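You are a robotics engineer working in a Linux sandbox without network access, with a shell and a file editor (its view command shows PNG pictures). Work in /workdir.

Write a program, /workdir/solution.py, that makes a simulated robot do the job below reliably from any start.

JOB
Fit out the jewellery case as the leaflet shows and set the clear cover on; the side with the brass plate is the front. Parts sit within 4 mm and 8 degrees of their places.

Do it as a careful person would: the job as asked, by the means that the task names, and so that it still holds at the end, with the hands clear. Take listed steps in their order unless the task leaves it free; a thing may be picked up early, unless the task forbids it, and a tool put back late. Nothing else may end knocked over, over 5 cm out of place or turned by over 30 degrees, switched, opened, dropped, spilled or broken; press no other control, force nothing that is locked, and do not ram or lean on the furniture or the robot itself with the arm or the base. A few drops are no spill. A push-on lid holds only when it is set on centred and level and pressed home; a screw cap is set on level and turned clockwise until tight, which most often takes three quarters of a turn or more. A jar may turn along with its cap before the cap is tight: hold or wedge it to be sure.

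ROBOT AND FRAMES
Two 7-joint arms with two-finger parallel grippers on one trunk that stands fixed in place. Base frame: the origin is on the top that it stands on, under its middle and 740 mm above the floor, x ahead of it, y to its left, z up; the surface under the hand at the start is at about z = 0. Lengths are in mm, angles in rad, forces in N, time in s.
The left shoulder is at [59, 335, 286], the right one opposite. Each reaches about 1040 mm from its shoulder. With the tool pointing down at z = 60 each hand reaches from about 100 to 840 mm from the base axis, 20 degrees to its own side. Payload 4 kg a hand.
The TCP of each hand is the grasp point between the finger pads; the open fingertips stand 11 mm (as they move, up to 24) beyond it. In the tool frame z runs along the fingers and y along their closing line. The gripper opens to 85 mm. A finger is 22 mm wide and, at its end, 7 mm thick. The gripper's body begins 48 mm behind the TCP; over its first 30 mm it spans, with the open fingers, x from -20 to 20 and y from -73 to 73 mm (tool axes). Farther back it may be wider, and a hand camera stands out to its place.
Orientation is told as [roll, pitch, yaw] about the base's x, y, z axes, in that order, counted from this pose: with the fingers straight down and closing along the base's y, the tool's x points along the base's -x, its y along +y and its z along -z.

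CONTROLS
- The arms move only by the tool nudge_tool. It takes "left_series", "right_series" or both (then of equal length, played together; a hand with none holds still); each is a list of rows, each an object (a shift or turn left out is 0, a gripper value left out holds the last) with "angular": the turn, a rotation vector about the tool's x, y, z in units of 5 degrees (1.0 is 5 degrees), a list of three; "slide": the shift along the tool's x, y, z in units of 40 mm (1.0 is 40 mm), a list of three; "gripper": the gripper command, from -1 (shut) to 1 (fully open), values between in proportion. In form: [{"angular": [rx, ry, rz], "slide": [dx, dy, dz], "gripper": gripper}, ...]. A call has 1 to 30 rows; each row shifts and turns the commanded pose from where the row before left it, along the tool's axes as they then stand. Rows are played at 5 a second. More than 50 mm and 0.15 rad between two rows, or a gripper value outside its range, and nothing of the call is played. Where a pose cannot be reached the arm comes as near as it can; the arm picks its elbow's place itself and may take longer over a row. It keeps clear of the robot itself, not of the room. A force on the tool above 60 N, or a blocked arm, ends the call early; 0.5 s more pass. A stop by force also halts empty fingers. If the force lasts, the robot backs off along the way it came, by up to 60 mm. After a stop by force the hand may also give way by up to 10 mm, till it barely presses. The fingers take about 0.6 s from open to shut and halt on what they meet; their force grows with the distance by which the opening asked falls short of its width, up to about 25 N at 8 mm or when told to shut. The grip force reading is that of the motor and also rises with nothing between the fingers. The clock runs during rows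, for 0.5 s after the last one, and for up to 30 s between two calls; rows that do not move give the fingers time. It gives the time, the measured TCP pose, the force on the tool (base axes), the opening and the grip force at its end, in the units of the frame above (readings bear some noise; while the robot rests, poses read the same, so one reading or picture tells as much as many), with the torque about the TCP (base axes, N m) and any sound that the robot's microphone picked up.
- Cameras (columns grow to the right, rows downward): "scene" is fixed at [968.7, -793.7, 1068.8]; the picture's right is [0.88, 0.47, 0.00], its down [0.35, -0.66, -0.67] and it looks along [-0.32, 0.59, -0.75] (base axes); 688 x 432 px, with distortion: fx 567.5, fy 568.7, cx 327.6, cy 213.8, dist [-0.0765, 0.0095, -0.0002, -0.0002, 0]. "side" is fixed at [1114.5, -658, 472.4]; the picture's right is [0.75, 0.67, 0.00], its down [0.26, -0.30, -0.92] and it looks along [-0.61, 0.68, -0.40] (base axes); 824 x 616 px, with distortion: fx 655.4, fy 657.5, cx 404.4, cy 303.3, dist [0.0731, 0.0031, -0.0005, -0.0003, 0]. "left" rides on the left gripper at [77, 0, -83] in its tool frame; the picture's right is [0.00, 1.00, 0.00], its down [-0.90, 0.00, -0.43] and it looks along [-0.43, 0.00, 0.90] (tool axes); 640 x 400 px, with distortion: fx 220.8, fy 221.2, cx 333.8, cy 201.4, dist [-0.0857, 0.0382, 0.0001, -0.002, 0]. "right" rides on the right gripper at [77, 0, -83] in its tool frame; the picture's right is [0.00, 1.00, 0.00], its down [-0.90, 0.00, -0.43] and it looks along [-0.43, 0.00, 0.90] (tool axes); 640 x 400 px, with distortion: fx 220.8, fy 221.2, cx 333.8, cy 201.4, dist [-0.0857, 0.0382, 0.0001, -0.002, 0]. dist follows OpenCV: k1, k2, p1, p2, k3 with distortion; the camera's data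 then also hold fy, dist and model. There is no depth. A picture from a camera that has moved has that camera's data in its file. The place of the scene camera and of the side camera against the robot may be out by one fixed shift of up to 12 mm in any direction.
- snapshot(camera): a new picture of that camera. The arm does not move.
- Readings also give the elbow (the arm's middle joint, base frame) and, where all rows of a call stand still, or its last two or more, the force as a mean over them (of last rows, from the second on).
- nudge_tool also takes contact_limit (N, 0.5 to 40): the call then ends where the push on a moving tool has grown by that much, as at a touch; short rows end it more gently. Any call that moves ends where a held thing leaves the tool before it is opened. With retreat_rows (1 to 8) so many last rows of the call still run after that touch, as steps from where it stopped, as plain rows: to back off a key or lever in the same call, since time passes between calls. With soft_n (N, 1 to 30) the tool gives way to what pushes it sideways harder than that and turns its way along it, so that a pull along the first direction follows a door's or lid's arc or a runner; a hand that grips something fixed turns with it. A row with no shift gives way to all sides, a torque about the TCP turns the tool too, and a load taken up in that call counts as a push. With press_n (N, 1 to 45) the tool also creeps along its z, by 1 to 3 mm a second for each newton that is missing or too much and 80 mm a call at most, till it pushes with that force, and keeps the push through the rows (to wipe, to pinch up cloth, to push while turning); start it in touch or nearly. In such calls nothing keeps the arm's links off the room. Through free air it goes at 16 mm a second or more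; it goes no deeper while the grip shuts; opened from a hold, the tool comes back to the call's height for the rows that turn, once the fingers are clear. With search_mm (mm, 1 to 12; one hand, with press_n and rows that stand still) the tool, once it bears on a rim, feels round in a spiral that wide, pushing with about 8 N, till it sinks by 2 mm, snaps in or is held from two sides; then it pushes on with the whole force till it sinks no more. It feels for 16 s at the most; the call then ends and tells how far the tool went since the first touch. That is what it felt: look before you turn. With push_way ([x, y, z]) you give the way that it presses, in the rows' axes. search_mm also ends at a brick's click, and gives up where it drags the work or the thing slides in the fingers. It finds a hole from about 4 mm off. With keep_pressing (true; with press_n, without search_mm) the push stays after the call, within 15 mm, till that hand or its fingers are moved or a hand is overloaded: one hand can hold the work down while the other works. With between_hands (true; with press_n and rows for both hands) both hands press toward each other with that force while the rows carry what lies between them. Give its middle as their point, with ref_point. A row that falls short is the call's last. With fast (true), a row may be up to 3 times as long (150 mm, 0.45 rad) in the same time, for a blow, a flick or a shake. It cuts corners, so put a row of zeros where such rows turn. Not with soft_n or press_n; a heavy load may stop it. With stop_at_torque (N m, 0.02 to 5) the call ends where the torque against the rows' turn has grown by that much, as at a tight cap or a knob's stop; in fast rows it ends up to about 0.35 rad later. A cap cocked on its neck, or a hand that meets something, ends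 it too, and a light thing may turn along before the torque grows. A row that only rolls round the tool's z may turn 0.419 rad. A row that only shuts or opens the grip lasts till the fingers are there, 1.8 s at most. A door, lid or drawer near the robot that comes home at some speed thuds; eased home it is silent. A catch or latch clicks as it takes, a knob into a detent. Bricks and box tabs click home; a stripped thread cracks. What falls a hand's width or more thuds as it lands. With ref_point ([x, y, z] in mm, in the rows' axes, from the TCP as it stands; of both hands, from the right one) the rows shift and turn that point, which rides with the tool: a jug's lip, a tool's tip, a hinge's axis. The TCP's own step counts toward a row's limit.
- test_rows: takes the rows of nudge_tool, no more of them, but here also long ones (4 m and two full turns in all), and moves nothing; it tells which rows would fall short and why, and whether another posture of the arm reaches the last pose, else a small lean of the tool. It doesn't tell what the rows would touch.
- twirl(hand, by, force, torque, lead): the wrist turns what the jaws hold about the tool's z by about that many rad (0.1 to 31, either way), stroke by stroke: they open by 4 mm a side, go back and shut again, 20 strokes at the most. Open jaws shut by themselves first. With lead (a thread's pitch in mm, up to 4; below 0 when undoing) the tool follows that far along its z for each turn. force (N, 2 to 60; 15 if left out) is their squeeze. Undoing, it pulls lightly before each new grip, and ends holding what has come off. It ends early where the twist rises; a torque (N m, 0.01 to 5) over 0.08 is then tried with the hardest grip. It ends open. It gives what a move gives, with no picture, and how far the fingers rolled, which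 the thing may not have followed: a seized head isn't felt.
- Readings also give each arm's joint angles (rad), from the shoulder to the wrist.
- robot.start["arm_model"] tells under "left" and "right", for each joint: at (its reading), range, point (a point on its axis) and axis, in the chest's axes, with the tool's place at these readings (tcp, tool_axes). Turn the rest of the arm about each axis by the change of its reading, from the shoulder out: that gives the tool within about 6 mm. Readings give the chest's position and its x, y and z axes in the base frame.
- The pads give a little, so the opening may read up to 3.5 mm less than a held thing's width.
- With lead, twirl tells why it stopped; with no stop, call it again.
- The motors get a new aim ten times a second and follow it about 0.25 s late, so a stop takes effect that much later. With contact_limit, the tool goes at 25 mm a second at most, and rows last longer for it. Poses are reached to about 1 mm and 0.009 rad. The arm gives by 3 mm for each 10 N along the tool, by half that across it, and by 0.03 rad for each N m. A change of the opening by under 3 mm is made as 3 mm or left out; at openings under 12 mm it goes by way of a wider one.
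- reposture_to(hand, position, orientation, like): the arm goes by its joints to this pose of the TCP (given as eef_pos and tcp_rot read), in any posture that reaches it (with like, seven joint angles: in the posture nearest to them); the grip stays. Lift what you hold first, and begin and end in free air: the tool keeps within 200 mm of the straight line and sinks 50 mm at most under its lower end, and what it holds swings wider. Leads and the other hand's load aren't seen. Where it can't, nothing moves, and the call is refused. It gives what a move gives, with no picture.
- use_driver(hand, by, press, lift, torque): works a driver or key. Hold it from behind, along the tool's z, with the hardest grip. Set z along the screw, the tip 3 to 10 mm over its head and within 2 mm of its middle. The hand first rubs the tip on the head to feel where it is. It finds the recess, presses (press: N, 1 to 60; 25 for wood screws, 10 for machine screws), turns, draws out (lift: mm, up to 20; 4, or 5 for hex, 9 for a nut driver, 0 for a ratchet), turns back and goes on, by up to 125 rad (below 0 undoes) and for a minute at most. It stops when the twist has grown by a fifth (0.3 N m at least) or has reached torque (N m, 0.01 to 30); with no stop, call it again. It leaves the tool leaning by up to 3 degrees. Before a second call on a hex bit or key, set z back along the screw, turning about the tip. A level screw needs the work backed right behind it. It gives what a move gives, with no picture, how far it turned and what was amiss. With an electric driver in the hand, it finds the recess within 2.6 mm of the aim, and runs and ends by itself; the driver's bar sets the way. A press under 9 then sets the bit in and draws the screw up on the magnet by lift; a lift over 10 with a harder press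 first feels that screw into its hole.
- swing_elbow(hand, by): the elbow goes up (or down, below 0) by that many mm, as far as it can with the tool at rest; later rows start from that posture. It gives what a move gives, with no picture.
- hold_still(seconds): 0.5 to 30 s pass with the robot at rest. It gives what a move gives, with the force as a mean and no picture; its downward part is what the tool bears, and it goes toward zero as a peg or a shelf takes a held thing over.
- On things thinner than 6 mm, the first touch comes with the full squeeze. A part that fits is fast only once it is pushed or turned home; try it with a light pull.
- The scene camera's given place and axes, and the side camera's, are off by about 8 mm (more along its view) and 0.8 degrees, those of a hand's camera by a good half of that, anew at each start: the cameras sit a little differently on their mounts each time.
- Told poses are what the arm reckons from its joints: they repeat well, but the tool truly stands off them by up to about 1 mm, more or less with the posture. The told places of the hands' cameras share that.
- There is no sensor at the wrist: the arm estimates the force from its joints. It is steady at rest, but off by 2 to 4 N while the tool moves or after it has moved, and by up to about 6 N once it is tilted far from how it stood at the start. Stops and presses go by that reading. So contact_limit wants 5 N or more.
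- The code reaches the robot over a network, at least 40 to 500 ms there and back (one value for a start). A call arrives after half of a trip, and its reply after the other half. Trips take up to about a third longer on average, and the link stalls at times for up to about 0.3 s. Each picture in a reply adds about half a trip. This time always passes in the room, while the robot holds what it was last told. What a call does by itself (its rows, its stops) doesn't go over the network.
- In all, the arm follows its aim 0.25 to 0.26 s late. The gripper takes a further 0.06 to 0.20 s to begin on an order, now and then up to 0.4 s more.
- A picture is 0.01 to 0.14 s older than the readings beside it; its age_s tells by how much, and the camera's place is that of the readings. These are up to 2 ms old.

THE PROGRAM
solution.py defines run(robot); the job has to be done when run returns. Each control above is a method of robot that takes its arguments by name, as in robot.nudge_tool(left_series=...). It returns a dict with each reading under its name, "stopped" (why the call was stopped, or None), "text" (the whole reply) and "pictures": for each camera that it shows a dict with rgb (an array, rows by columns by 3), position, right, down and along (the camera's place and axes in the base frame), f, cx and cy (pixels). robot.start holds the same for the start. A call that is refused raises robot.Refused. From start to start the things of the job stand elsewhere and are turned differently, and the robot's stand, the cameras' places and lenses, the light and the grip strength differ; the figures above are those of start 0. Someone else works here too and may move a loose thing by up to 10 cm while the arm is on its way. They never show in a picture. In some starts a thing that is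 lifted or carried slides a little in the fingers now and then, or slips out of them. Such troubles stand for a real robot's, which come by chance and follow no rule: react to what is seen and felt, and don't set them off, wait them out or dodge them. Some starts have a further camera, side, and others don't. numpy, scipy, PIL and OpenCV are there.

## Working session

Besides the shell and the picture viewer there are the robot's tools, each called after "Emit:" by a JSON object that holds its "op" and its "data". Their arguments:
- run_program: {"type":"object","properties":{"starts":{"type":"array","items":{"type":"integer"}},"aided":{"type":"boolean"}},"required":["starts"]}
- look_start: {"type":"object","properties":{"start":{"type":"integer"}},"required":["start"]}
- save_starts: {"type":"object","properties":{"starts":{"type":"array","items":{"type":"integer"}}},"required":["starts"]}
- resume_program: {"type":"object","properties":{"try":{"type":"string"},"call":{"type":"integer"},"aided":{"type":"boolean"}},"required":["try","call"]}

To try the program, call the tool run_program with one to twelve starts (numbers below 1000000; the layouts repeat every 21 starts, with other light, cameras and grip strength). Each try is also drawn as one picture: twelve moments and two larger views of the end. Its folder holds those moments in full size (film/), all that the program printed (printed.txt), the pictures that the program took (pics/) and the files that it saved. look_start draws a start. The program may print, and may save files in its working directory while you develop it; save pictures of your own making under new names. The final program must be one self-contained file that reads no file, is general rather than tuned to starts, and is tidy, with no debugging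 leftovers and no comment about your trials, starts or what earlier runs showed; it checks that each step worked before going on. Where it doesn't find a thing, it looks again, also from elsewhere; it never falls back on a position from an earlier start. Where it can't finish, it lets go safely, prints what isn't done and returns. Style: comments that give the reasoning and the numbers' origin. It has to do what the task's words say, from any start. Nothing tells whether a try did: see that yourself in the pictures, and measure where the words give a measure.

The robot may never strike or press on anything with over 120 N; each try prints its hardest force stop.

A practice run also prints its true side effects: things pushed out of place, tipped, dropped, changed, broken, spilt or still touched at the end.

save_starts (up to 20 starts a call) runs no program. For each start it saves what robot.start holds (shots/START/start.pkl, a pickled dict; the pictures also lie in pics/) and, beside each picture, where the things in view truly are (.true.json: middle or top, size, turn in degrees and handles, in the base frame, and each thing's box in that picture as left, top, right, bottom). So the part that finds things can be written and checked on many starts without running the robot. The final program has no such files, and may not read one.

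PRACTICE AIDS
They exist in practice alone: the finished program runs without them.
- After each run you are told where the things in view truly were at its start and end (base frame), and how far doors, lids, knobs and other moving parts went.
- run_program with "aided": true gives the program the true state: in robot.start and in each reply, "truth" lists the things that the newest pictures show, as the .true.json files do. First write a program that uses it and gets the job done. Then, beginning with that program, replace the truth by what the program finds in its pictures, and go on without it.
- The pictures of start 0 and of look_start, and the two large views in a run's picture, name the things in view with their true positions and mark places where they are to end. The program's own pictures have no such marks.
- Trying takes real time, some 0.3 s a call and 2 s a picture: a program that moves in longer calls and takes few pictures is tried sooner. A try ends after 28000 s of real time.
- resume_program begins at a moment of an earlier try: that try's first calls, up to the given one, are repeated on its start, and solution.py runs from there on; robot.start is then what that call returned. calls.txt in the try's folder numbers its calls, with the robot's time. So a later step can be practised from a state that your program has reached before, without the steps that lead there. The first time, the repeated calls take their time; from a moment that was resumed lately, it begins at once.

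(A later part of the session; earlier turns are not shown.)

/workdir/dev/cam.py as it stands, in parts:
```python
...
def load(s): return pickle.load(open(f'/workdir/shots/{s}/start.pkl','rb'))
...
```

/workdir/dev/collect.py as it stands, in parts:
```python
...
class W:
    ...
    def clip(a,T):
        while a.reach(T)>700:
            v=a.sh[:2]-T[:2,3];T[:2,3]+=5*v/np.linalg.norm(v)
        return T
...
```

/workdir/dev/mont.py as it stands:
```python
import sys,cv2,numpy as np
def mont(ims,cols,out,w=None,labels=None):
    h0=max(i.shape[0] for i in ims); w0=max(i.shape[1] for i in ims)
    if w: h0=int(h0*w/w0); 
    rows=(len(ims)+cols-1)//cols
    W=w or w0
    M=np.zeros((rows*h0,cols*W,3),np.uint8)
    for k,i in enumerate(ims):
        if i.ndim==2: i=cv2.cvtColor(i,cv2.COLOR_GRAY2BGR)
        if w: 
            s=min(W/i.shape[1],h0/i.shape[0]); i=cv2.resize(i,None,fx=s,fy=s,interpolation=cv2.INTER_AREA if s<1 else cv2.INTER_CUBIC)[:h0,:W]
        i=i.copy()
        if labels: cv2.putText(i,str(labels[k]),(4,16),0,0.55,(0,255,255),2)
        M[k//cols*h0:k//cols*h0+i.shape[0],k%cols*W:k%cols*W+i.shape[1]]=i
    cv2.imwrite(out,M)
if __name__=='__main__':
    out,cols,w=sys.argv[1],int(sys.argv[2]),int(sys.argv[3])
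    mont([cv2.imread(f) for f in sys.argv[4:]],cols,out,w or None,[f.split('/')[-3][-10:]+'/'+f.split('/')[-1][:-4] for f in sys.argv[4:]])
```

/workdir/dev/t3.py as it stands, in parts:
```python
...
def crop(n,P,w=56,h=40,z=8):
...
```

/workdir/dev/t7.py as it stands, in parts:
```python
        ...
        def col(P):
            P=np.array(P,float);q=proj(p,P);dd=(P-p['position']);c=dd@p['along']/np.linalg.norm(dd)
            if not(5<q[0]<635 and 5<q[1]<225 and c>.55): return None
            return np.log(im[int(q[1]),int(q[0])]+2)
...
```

```bash
cd /workdir/dev; cat > p1_base.py <<'E'
"""Fits out the jewellery case as its leaflet shows and sets the clear cover on.

Everything is measured with the hands' cameras, by fitting the outlines of known shapes to the
pictures. Lengths are in mm and angles in rad; a pose is a 4 x 4 matrix in the base frame.
"""
import itertools
import math

import cv2
import numpy as np
from scipy.spatial import ConvexHull
from scipy.spatial.transform import Rotation

DEG = math.pi / 180
DOWN = np.diag([-1.0, 1.0, -1.0])  # the tool's axes at roll = pitch = yaw = 0
inv = np.linalg.inv
norm = np.linalg.norm


# ------------------------------------------------------------------------------------ poses

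def pose(place=(0, 0, 0), axes=np.eye(3)):
    T = np.eye(4)
    T[:3, :3], T[:3, 3] = axes, place
    return T


def shift(x=0.0, y=0.0, z=0.0):
    return pose((x, y, z))


def turn(x=0.0, y=0.0, z=0.0):
    """The turn by a rotation vector, as a pose."""
    return pose(axes=Rotation.from_rotvec((x, y, z)).as_matrix())


def apply(T, points):
    return np.asarray(points, float) @ T[:3, :3].T + T[:3, 3]


def rotvec(T):
    return Rotation.from_matrix(T[:3, :3]).as_rotvec()


def heading(v):
    return math.atan2(v[1], v[0])


def lean(T):
    """How far a pose's z is from upright."""
    return math.acos(np.clip(T[2, 2], -1, 1))


def pointing_down(place, yaw, tilt=0.0):
    """A tool pose; a tilt above 0 swings the fingers toward the side that the camera is on."""
    return shift(*place) @ turn(z=yaw) @ pose(axes=DOWN) @ turn(y=tilt)


def unit(v):
    return v / np.maximum(norm(v, axis=-1, keepdims=True), 1e-9)


def ramp(value, low, high):
    return np.clip((value - low) / (high - low), 0, 1)


# ----------------------------------------------------------------------------------- shapes

class Solid:
    """The convex hull of some points."""

    def __init__(self, points):
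        self.points = np.array(points, float)
        self.hull = ConvexHull(self.points)
        self.planes = np.unique(self.hull.equations.round(6), axis=0)

    def edges(self):
        """Yields the two ends of each edge and the normals of the faces that meet there."""
        normals = self.hull.equations[:, :3]
        for i, (corners, others) in enumerate(zip(self.hull.simplices, self.hull.neighbors)):
            for k, j in enumerate(others):
                if j > i and normals[i] @ normals[j] < 0.9999:
                    yield *self.points[np.delete(corners, k)], normals[i], normals[j]

    def distance(self, points):
        """Distance from the surface, below 0 inside; too small only off the corners."""
        return (points @ self.planes[:, :3].T + self.planes[:, 3]).max(axis=-1)

    def span(self, origin, rays):
        """Where origin + t * ray enters and leaves the solid; it misses where enters > leaves."""
        rate = rays @ self.planes[:, :3].T
        t = -(self.planes[:, :3] @ origin + self.planes[:, 3]) / np.where(rate == 0, 1e-12, rate)
        return np.where(rate < 0, t, -np.inf).max(axis=1), np.where(rate >= 0, t, np.inf).min(axis=1)


def box(xs, ys, zs):
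    return Solid(list(itertools.product(xs, ys, zs)))


def lathe(*rings):
    """A solid of revolution about z, from (radius, z) pairs."""
    angles = np.arange(20) * math.pi / 10
    return Solid([(r * math.cos(a), r * math.sin(a), z) for r, z in rings for a in angles])


def loaf(length, width, height, radius):
    """A block round its middle with flat ends across x and the two upper long edges rounded."""
    arc = [(width / 2 - radius * (1 - math.cos(a)), height / 2 - radius * (1 - math.sin(a)))
           for a in np.linspace(0, math.pi / 2, 7)]
    profile = arc + [(width / 2, -height / 2)]
    return Solid([(x, s * y, z) for x in (-length / 2, length / 2) for s in (-1, 1) for y, z in profile])


class Shape:
    """A rigid thing made of convex solids, with sample points along its edges."""

    def __init__(self, name, colour, solids, spacing=3.0):
        self.name, self.colour, self.solids = name, colour, solids
        self.corners = np.vstack([s.points for s in solids])
        self.low, self.high = self.corners.min(axis=0), self.corners.max(axis=0)
        samples = []
        for solid in solids:
            for a, b, one, other in solid.edges():
                count = max(1, round(norm(b - a) / spacing))
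                samples += [(a + (b - a) * (k + 0.5) / count, unit(b - a), one, other) for k in range(count)]
        points, _, one, other = samples = np.array(samples).transpose(1, 0, 2)
        # Of the four quarters round a real edge one is filled (a ridge) or three are (a nook).
        filled = sum(self.distance(points + 0.2 * (i * one + j * other)) < 0
                     for i in (-1, 1) for j in (-1, 1))
        self.sharp = (one * other).sum(axis=1) < 0.7
        real = np.where(self.sharp, filled % 2 == 1, self.distance(points + 0.1 * (one + other)) > 0)
        self.points, self.along, self.one, self.other = samples[:, real]
        self.sharp = self.sharp[real]

    def distance(self, points):
        return np.min([s.distance(points) for s in self.solids], axis=0)

    def blocks(self, origin, points, reach=1.0):
        """Which sight lines from origin meet the shape before reach times the way to the points."""
        met = np.zeros(len(points), bool)
        for solid in self.solids:
            enters, leaves = solid.span(origin, points - origin)
            met |= (enters < leaves - 1e-4) & (enters < reach) & (leaves > 0)
        return met

    def outline(self, origin, pixel):
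        """The edge samples seen from origin, given the angle that a pixel takes up.

        Gives their indices, the way across each edge (outward on the contour), and which lie on
        the contour. Inner edges within 3.5 pixels of the contour would be taken for it.
        """
        rays = self.points - origin
        facing = (rays * self.one).sum(axis=1) < 0, (rays * self.other).sum(axis=1) < 0
        index = np.flatnonzero(np.where(self.sharp, facing[0] | facing[1], facing[0] != facing[1]))
        points, rays = self.points[index], rays[index]
        across = unit(np.cross(rays, self.along[index]))
        across *= np.where((across * (self.one + self.other)[index]).sum(axis=1) < 0, -1, 1)[:, None]
        step = across * pixel * norm(rays, axis=1, keepdims=True)
        contour = ~self.blocks(origin, points + 0.3 * step, np.inf)
        inner = self.blocks(origin, points + 3.5 * step, np.inf) & self.blocks(origin, points - 3.5 * step, np.inf)
        keep = ~self.blocks(origin, points, 0.995) & (contour | inner & self.sharp[index])
        return index[keep], across[keep], contour[keep]


def tip_reach(gap):
    """How far the fingertips stand beyond the TCP: they swing on 57 mm links, 11 mm when open."""
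    return math.sqrt(57 ** 2 - (gap / 2 - 5.5) ** 2) - 32.4


def gripper(gap):
    """The gripper at an opening, in the tool frame, traced from the hand cameras' pictures."""
    tip, face = tip_reach(gap), gap / 2
    solids = [box((-38, 38), (-45, 45), (-170, -66)), box((-20, 20), (-45, 45), (-70, -48))]
    for side in (-1, 1):
        def slices(*rows):
            return Solid([(x, side * y, z) for half, ys, z in rows for x in (-half, half) for y in ys])
        solids += [slices((11, (face, face + 7.5), tip), (11, (face, face + 7.5), tip - 38)),
                   slices((7, (face, face + 7.5), tip - 8), (7, (face, face + 15), tip - 38)),
                   slices((14, (face + 1, face + 15), tip - 37), (14, (face + 1, face + 33), tip - 47),
                          (14, (face + 1, face + 33), tip - 57)),
                   slices((20, (face + 1, face + 15), tip - 40), (20, (face + 1, face + 33), tip - 52),
                          (20, (6, 70), -80))]
    return solids

E
cat > p2_parts.py <<'E'

# The sizes of the kit were measured by fitting these shapes to close pictures from many sides.
# The case's frame lies under its middle, with x along its length and the brass plate toward -y.
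PLINTH, RIM, FLOOR = 10.0, 38.0, 12.3
CASE = Shape("case", "dark", [
    box((-117, 117), (-82, 82), (0, PLINTH)), box((-100, 100), (-65, 65), (PLINTH, FLOOR)),
    *(box((-106.2, 106.2), (s * 65, s * 71.2), (PLINTH, RIM)) for s in (-1, 1)),
    *(box((s * 100, s * 106.2), (-65, 65), (PLINTH, RIM)) for s in (-1, 1))], spacing=4)
LONG = Shape("long divider", "wood", [box((-102.5, 102.5), (-2, 2), (-12, 12))], spacing=2)
SHORT = Shape("short divider", "wood", [box((-67.5, 67.5), (-2, 2), (-12, 12))], spacing=2)
ROLL = Shape("ring roll", "teal", [loaf(45, 30, 37, 14)], spacing=2)
PILLOW = Shape("watch pillow", "pink", [loaf(45, 60, 37, 14)], spacing=2)
CONE = Shape("ring cone", "white", [box((-22.5, 22.5), (-30, 30), (0, 5)), lathe((12, 5), (6, 47))], spacing=2)
COVER = Shape("cover", "glass", [box((-112, 112), (-77, 77), (0, 55))], spacing=4)

E
cat > p3_see.py <<'E'

# ---------------------------------------------------------------------------------- pictures

class Eye:
    """What is known about one hand's camera at this start."""

    def __init__(self):
        self.fix = np.eye(4)  # from its told pose to its true one
        self.doubt = 7.0      # how far off it may still be
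        self.table = None     # the table's colour as it sees it, for its white balance


class View:
    """One picture of a hand's camera, with the tool's pose and opening at the time."""

    def __init__(self, picture, eye, tool, gap):
        self.eye, self.tool, self.gap = eye, tool, gap
        self.rgb = np.asarray(picture["rgb"], np.float32)
        axes = np.stack([picture["right"], picture["down"], picture["along"]], axis=1)
        self.told = pose(picture["position"], Rotation.from_matrix(axes).as_matrix())
        self.focal = np.array([picture["f"], picture.get("fy", picture["f"])])
        self.centre = np.array([picture["cx"], picture["cy"]])
        self.dist = picture.get("dist", (0, 0, 0, 0, 0))
        self.maps = {}
        if eye.table is None:
            eye.table = self.table_colour()

    @property
    def pose(self):
        return self.told @ self.eye.fix

    def pixels(self, local):
        """Where points given in the camera's frame show, by OpenCV's lens model."""
        k1, k2, p1, p2, k3 = self.dist
        x, y = np.moveaxis(np.clip(local[..., :2] / np.maximum(local[..., 2:], 1.0), -3, 3), -1, 0)
        r2 = x * x + y * y
        radial = 1 + r2 * (k1 + r2 * (k2 + r2 * k3))
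        bent = (x * radial + 2 * p1 * x * y + p2 * (r2 + 2 * x * x),
                y * radial + p1 * (r2 + 2 * y * y) + 2 * p2 * x * y)
        return np.stack(bent, axis=-1) * self.focal + self.centre

    def project(self, points):
        return self.pixels(apply(inv(self.pose), points))

    @staticmethod
    def read(image, pixels):
        """An image's values at pixels, interpolated; 0 outside."""
        flat = pixels.reshape(-1, 2).astype(np.float32)
        grid = np.resize(flat, (len(flat) // 1024 + 1, 1024, 2))  # remap takes only so many columns
        values = cv2.remap(image, grid, None, cv2.INTER_LINEAR).reshape(-1, *image.shape[2:])
        return values[:len(flat)].reshape(pixels.shape[:-1] + image.shape[2:])

    def free(self, pixels):
        """Which pixels lie in the picture and clear of the hand's own fingers."""
        key = "free", self.eye.doubt
        if key not in self.maps:
            mask = np.zeros(self.rgb.shape[:2], np.uint8)
            mask[4:-4, 4:-4] = 1
            for solid in gripper(self.gap):
                points = np.vstack([np.linspace(a, b, 12) for a, b, _, _ in solid.edges()])
                local = apply(inv(self.pose) @ self.tool, points)
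                outline = cv2.convexHull(self.pixels(local[local[:, 2] > 25]).clip(-900, 1500).astype(np.int32))
                cv2.fillConvexPoly(mask, outline, 0)
            size = 2 * round(2.5 * self.eye.doubt) + 1  # a millimetre at the fingers is 2.5 pixels
            self.maps[key] = cv2.erode(mask, np.ones((size, size)), borderValue=1).astype(np.float32)
            self.maps[key][[0, 1, 2, 3, -4, -3, -2, -1]] = 0
        return self.read(self.maps[key], pixels) > 0.9

    def table_colour(self):
        """The median of the bright, warm pixels over the strip where the kit is laid out."""
        x, y = np.meshgrid(np.arange(330, 640, 6), np.arange(-450, 600, 6))
        pixels = self.project(np.stack([x, y, 0 * x], axis=-1).reshape(-1, 3))
        logs = np.log(self.read(self.rgb, pixels[self.free(pixels)]) + 6)
        warm = (logs[:, 0] - logs[:, 2] > 0.2) & (logs[:, 1] - logs[:, 2] > 0.1)
        bright = logs[:, 1] > np.percentile(logs[:, 1], 55)
        return np.median(logs[warm & bright] if (warm & bright).sum() > 50 else logs[bright], axis=0)

    def likeness(self, colour):
        """How much each pixel looks like a material, from 0 to 1.

        Colours are log ratios against the table's. As (red - green, blue - green, green) they
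        measure: rolls (-.7, .23, -.3), pillows (.18, .37, 0), the case's lining (.33, .42, -.9),
        the boards (-.18, .31, -.6), the cone (-.12, .2, .15), the dividers near (0, 0, 0).
        """
        if colour not in self.maps:
            logs = np.log(cv2.GaussianBlur(self.rgb, (0, 0), 0.7) + 6) - self.eye.table
            light, red, blue = logs[..., 1], logs[..., 0] - logs[..., 1], logs[..., 2] - logs[..., 1]
            magenta = ramp(red, -0.02, 0.1) * ramp(blue, 0.14, 0.28)
            self.maps[colour] = {
                "teal": lambda: ramp(red, -0.27, -0.45),
                "pink": lambda: magenta * ramp(light, -1.1, -0.4),
                "lining": lambda: magenta * ramp(light, -0.2, -0.5),
                "dark": lambda: ramp(light, -0.1, -1.0),
                "white": lambda: ramp(light, -0.6, 0.05) * ramp(blue, 0.06, 0.15) * ramp(red, 0.04, -0.03),
                "board": lambda: ramp(red, -0.05, -0.12) * ramp(red, -0.4, -0.3) * ramp(blue, 0.18, 0.26),
                "wood": lambda: ramp(blue, 0.25, 0.1) * ramp(red, -0.25, -0.15) * ramp(light, -1.6, -1.1),
            }[colour]().astype(np.float32)
        return self.maps[colour]


def find_edges(view, shape, T, reach, others=()):
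    """Looks within reach pixels of the outline of shape at pose T for the picture's edges.

    A wide search takes only the contour, where the shape's material ends. A narrow one takes any
    change of colour, which places an edge without bias. others are (shape, pose) that may hide it.
    Gives, for all samples in sight: model points, normals in the picture, offsets, and strengths.
    """
    camera = view.pose[:3, 3]
    index, across, contour = shape.outline(apply(inv(T), camera), 1 / view.focal[0])
    points = shape.points[index]
    world = apply(T, points)
    pixels = view.project(world)
    tangent = view.project(apply(T, points + 0.1 * shape.along[index])) - pixels
    normal = unit(tangent[:, ::-1] * (1, -1))
    normal *= np.sign(((view.project(apply(T, points + 0.1 * across)) - pixels) * normal).sum(axis=1))[:, None]
    wide = reach > 3 and shape.colour != "glass"
    keep = view.free(pixels) & (contour | (not wide))
    for other, place in others:
        for nudge in (-1.5, 1.5):
            beside = world + nudge * across @ T[:3, :3].T
            keep &= ~other.blocks(apply(inv(place), camera), apply(inv(place), beside), 0.97)
    points, pixels, normal = points[keep], pixels[keep], normal[keep]

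    steps = np.arange(-reach - 1.5, reach + 1.51, 0.5)
    lines = pixels[:, None] + steps[:, None] * normal[:, None]
    image = view.likeness(shape.colour) if wide else view.rgb
    sideways = normal[:, None, ::-1] * (1, -1)
    profile = sum(view.read(image, lines + k * sideways) for k in (-1.5, 0, 1.5)) / 3
    change = profile[:, 4:] - profile[:, :-4]  # over 2 pixels, about the width of the blur
    strength = -60 * change if wide else norm(change, axis=-1)
    steps = steps[2:-2]
    peak = (strength[:, 1:-1] >= strength[:, :-2]) & (strength[:, 1:-1] >= strength[:, 2:])
    merit = peak * strength[:, 1:-1] * np.exp(-0.5 * (steps[1:-1] / reach) ** 2)
    best, rows = merit.argmax(axis=1) + 1, np.arange(len(points))
    before, top, after = (strength[rows, best + k] for k in (-1, 0, 1))
    offset = steps[best] + 0.25 * np.clip((before - after) / np.minimum(before - 2 * top + after, -1e-6), -2, 2)
    found = peak[rows, best - 1] & view.free(pixels + offset[:, None] * normal)
    return points, normal, offset, np.where(found, np.maximum(top, 0), 0)


FREE = (0.5, 0.5, 0.5, 50, 50, 50)             # spreads of a pose: three turns, three shifts
STANDING = (0.002, 0.002, 0.5, 50, 50, 0.5)    # flat on something of known height
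MOUNT = (0.01, 0.01, 0.01, 4, 4, 4)            # a hand's camera sits some 0.5 degrees and 4 mm off


def fit(shape, views, T, spread=FREE, reaches=(10, 6, 4, 2.5, 2, 1.5), axes=np.eye(3), others=(), eye=None):
    """Moves the pose T till the shape's outline lies on the edges in the views.

    spread tells how far it may go, about and along axes. With eye, that camera's place on its
    mount is fitted too. Gives the pose and the share of the outline that lies on an edge.
    """
    prior, support = T, 0.0
    stiffness = 1 / np.square(np.r_[spread, MOUNT if eye else [1e-6] * 6])
    for reach in reaches:
        matches = [(view, *find_edges(view, shape, T, reach, others)) for view in views]
        aims = [view.project(apply(T, points)) + offset[:, None] * normal
                for view, points, normal, offset, _ in matches]
        for width in (reach, 0.5 * reach, 0.3 * reach):
            gone = np.zeros(12)
            gone[:6] = np.r_[rotvec(T @ inv(prior)) @ axes, (T - prior)[:3, 3] @ axes]
            if eye:
                gone[6:] = np.r_[rotvec(eye.fix), eye.fix[:3, 3]]
            matrix, pull, hits = np.diag(stiffness), -stiffness * gone, []
            for (view, points, normal, _, strength), aim in zip(matches, aims):
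                world = apply(T, points)
                local = apply(inv(view.pose), world)
                pixels = view.pixels(local)
                miss = ((aim - pixels) * normal).sum(axis=1)
                slope = np.stack([((view.pixels(local + step) - pixels) * normal).sum(axis=1) * 100
                                  for step in np.eye(3) / 100], axis=1)
                outer = slope @ view.pose[:3, :3].T
                jacobian = np.hstack([np.cross(world - T[:3, 3], outer) @ axes, outer @ axes,
                                      -np.cross(local, slope), -slope])
                # Neighbouring samples err alike, so each counts as a 1 pixel measurement at best.
                weight = ramp(strength, 3, 20) / (1 + (miss / width) ** 2) ** 2
                matrix += jacobian.T @ (jacobian * weight[:, None])
                pull += jacobian.T @ (weight * miss)
                hits.append((strength > 5) & (abs(miss) < max(1.0, 0.3 * reach)))
            step = np.linalg.solve(matrix, pull)
            T = pose(T[:3, 3] + axes @ step[3:6], turn(*axes @ step[:3])[:3, :3] @ T[:3, :3])
            if eye:
                eye.fix = eye.fix @ shift(*step[9:]) @ turn(*step[6:9])
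            hits = np.concatenate(hits)
            support = hits.sum() / max(len(hits), 25)
    return T, support

E
cat > dv.py <<'E'
# dev helpers: load collected data as Views, draw overlays
import pickle,glob,os,sys,time
exec(''.join(open(f).read() for f in sorted(glob.glob('/workdir/dev/p[0-9]_*.py'))))
from mont import mont
np.set_printoptions(suppress=True,linewidth=200,precision=2)
RUNS=sorted(os.path.dirname(f).split('/')[-1] for f in glob.glob('/workdir/runs/00[78]*/data.pkl'))
def tpose(t,dz=0): return shift(*t['centre'])@shift(z=dz)@turn(z=t['yaw']*DEG)
def loadrun(r,cal=True):
    d=pickle.load(open(f'/workdir/runs/{r}/data.pkl','rb'));eyes={'left':Eye(),'right':Eye()};V=[]
    for p in d['pics']:
        v=View(p,eyes[p['hand']],p['tool'],p['gap']);v.tag=p['tag'];v.hand=p['hand'];V.append(v)
    f=f'/workdir/runs/{r}/cal.pkl'
    if cal and os.path.exists(f):
        c=pickle.load(open(f,'rb'))
        for h in eyes: eyes[h].fix=c[h];eyes[h].doubt=1.5
    return V,eyes,d['truth']
def draw(v,items,z=2,crop=None,gam=.8,mask=False,reach=2):
    im=(255*(v.rgb/255)**gam)[:,:,::-1].astype(np.uint8)
    if mask:
        g=np.stack(np.meshgrid(np.arange(640.),np.arange(400.)),-1);im[~v.free(g),1]+=50
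    x0=y0=0
    if crop:
        sh,T=items[0];q=v.project(apply(T,(sh.low+sh.high)/2));x0=int(np.clip(q[0]-crop[0]/2,0,640-crop[0]));y0=int(np.clip(q[1]-crop[1]/2,0,400-crop[1]));im=im[y0:y0+crop[1],x0:x0+crop[0]]
    im=cv2.resize(im,None,fx=z,fy=z,interpolation=cv2.INTER_CUBIC)
    for sh,T in items:
        P,n,off,st=find_edges(v,sh,T,reach);q=v.project(apply(T,P))
        for a,o,s in zip(q,off,st):
            a=((a-[x0,y0]+.5)*z).astype(int);cv2.circle(im,tuple(a.tolist()),1 if z>2 else 0,(0,255,0) if s>5 and abs(o)<1 else (0,0,255),-1)
    return im
E
cat > t8.py <<'E'
from dv import *
ims=[]
for r in RUNS:
    V,eyes,tr=loadrun(r,False);t=[t for t in tr if t['name']=='jewellery case'][0];T0=tpose(t,-19)
    for mode in ('cam','tool'):
      for h in eyes:
        e=eyes[h];e.fix=np.eye(4);e.doubt=7;vs=[v for v in V if v.hand==h and v.tag in('case','plate')]
        if mode=='tool':
            M=np.mean([inv(v.tool)@v.told for v in vs],0);M=pose(M[:3,3],Rotation.from_matrix(M[:3,:3]).as_matrix())
            for v in vs: v.told=v.tool@M
        t0=time.time()
        T,s=fit(CASE,vs,T0@shift(3,3)@turn(z=.02),(0.003,0.003,.5,50,50,.7),(20,14,10,6,4,2.5,2,1.5,1.5),eye=e);e.doubt=1.5
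        D=np.array([ (lambda E:np.r_[E[:3,3],rotvec(E)/DEG])(inv(T)@fit(CASE,[v],T,STANDING,(2,1.5))[0]) for v in vs]);E=inv(T0)@T
        print(r,mode,h[0],E[:3,3],rotvec(E)/DEG,round(s,2),'fix',e.fix[:3,3],rotvec(e.fix)/DEG,'per view',D.std(0)[[0,1,2,5]],round(time.time()-t0,1))
      if mode=='cam':
        pickle.dump({h:eyes[h].fix for h in eyes},open(f'../runs/{r}/cal.pkl','wb'))
        if len(ims)<4: ims.append(draw(vs[2],[(CASE,T)],mask=True,z=1.5))
mont(ims,2,'../v/a.png')
E
python3 t8.py
```

```text
007_start3 cam l [ 0.6  -0.02 -0.31] [ 0.02 -0.01 -0.43] 0.94 fix [-0.44  4.83 -8.49] [-0.36  0.4   0.24] per view [0.11 0.06 0.08 0.04] 0.3
007_start3 cam r [-0.16 -1.03  0.04] [-0.06 -0.02  0.67] 0.91 fix [-5.2  -0.6   0.79] [-0.66 -0.02 -0.1 ] per view [0.1  0.13 0.22 0.01] 0.3
007_start3 tool l [ 0.12 -0.27 -0.31] [ 0.21 -0.02 -0.35] 0.92 fix [ 0.41  5.41 -8.42] [-0.26  0.2   0.06] per view [0.18 0.21 0.32 0.11] 0.3
007_start3 tool r [-0.14 -0.92  0.01] [ 0.   -0.03  1.39] 0.91 fix [-5.75 -0.59  0.72] [-0.68  0.22 -0.84] per view [0.1  0.21 0.42 0.11] 0.3
007_start4 cam l [-0.75  0.4   0.39] [ 0.03  0.09 -0.12] 0.91 fix [-0.94 -2.38 13.22] [-0.05  0.14  0.04] per view [0.08 0.06 0.13 0.05] 0.3
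007_start4 cam r [-0.95 -0.72 -0.26] [0.05 0.14 0.44] 0.89 fix [-1.31  1.28 -7.99] [-0.19  0.03  0.11] per view [0.06 0.11 0.2  0.01] 0.3
007_start4 tool l [-0.2  -0.11  0.43] [-0.04  0.03 -0.13] 0.91 fix [-1.48 -2.59 13.19] [-0.1   0.33  0.13] per view [0.05 0.14 0.1  0.04] 0.3
007_start4 tool r [-0.63  0.16 -0.27] [ 0.13 -0.    0.49] 0.9 fix [-1.63  0.83 -8.03] [-0.26  0.17  0.12] per view [0.09 0.12 0.21 0.04] 0.3
008_start42 cam l [0.17 0.27 0.3 ] [-0.06 -0.04 -0.29] 0.9 fix [ 0.66 -3.22  8.77] [ 0.01 -0.21 -0.09] per view [0.21 0.11 0.18 0.02] 0.4
008_start42 cam r [ 0.11 -0.36  0.06] [-0.19  0.05 -0.48] 0.91 fix [2.25 1.54 2.98] [-0.25 -0.14 -0.05] per view [0.15 0.02 0.26 0.02] 0.3
008_start42 tool l [0.69 0.36 0.34] [ 0.   -0.07 -0.1 ] 0.9 fix [ 0.34 -3.34  8.71] [-0.06 -0.07 -0.2 ] per view [0.12 0.11 0.27 0.1 ] 0.3
008_start42 tool r [-0.74  0.41  0.05] [-0.02  0.06 -0.38] 0.9 fix [2.13 1.52 2.83] [-0.23 -0.   -0.08] per view [0.3  0.19 0.18 0.08] 0.3
008_start47 cam l [-0.1   0.58  0.05] [ 0.01 -0.01 -0.42] 0.93 fix [-0.23 -2.73 -0.24] [ 0.13 -0.    0.14] per view [0.11 0.14 0.1  0.07] 0.5
008_start47 cam r [-0.67 -0.75 -0.08] [-0.1   0.03 -0.77] 0.88 fix [ 0.75  5.61 -0.61] [-0.03  0.42  0.32] per view [0.21 0.1  0.21 0.05] 0.3
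008_start47 tool l [-0.42  0.06 -0.03] [-0.08  0.01 -0.35] 0.92 fix [ 0.16 -2.37 -0.22] [ 0.25 -0.1   0.04] per view [0.19 0.13 0.13 0.05] 0.3
008_start47 tool r [-1.18 -0.52 -0.05] [-0.05 -0.01 -1.91] 0.87 fix [ 2.6   5.38 -0.8 ] [-0.11 -0.22  1.21] per view [0.25 0.14 0.13 0.04] 0.3
008_start49 cam l [ 0.57  0.07 -0.16] [ 0.04 -0.01 -0.23] 0.95 fix [-0.06  4.34 -3.3 ] [-0.2   0.55 -0.39] per view [0.13 0.08 0.1  0.03] 0.4
008_start49 cam r [0.31 0.63 0.04] [ 0.09 -0.03 -0.59] 0.88 fix [3.69 3.03 2.89] [-0.38  0.24  0.33] per view [0.21 0.06 0.13 0.04] 0.3
008_start49 tool l [-0.17 -0.57 -0.15] [-0.06  0.11 -0.21] 0.95 fix [-0.02  4.28 -3.3 ] [-0.28  0.52 -0.45] per view [0.1  0.1  0.17 0.1 ] 0.3
008_start49 tool r [-0.19  0.45  0.04] [ 0.07 -0.03 -0.06] 0.83 fix [2.93 3.51 2.88] [-0.25  0.5  -0.11] per view [0.27 0.19 0.59 0.07] 0.3
008_start54 cam l [ 0.41  1.18 -0.04] [ 0.02 -0.08  0.33] 0.87 fix [ 1.25  1.2  -2.52] [-0.43 -0.3  -0.07] per view [0.06 0.34 0.09 0.03] 0.4
008_start54 cam r [-0.55 -0.55 -0.04] [ 0.06 -0.05 -0.13] 0.89 fix [ 3.92 -2.8  -2.15] [0.04 0.03 0.46] per view [0.15 0.06 0.11 0.02] 0.3
008_start54 tool l [-0.01  0.67 -0.07] [-0.02 -0.08  0.52] 0.9 fix [ 0.91  1.31 -2.52] [-0.41 -0.15 -0.18] per view [0.16 0.23 0.23 0.05] 0.4
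008_start54 tool r [ 0.06  0.46 -0.01] [-0.05  0.04  0.84] 0.9 fix [ 2.59 -2.18 -2.19] [ 0.25  0.44 -0.39] per view [0.16 0.11 0.2  0.05] 0.3
008_start57 cam l [ 0.8  -0.51 -0.23] [ 0.1  -0.01 -0.09] 0.93 fix [ 0.4  -0.75 -7.53] [ 0.09 -0.68  0.26] per view [0.1  0.19 0.22 0.03] 0.4
008_start57 cam r [-0.83  0.23  0.22] [0.15 0.14 0.18] 0.87 fix [-2.82  3.22  8.82] [-0.24  0.09 -0.31] per view [0.09 0.23 0.16 0.03] 0.3
008_start57 tool l [ 0.48 -0.32 -0.15] [-0.02 -0.09  0.04] 0.9 fix [-0.32 -0.95 -7.74] [ 0.07 -0.48  0.23] per view [0.3  0.31 0.29 0.06] 0.3
008_start57 tool r [ 0.03 -0.23  0.21] [ 0.09 -0.01  0.22] 0.89 fix [-2.63  3.59  8.98] [-0.17 -0.02 -0.44] per view [0.22 0.18 0.13 0.06] 0.3
008_start58 cam l [-0.3   0.08 -0.16] [-0.07  0.   -0.11] 0.93 fix [-0.05  4.22 -3.97] [-0.81  0.09 -0.06] per view [0.05 0.14 0.12 0.03] 0.4
008_start58 cam r [0.74 1.41 0.03] [ 0.02 -0.19 -0.7 ] 0.88 fix [-2.49  0.53  1.29] [-0.37  0.16  0.28] per view [0.24 0.19 0.25 0.02] 0.3
008_start58 tool l [-0.89  0.4  -0.11] [-0.13  0.07  0.06] 0.89 fix [-0.89  4.01 -4.  ] [-0.82  0.34 -0.16] per view [0.39 0.16 0.33 0.04] 0.4
008_start58 tool r [1.04 0.81 0.03] [ 0.09 -0.07 -0.59] 0.9 fix [-3.45  0.47  1.27] [-0.4   0.34  0.29] per view [0.15 0.21 0.18 0.03] 0.3
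```

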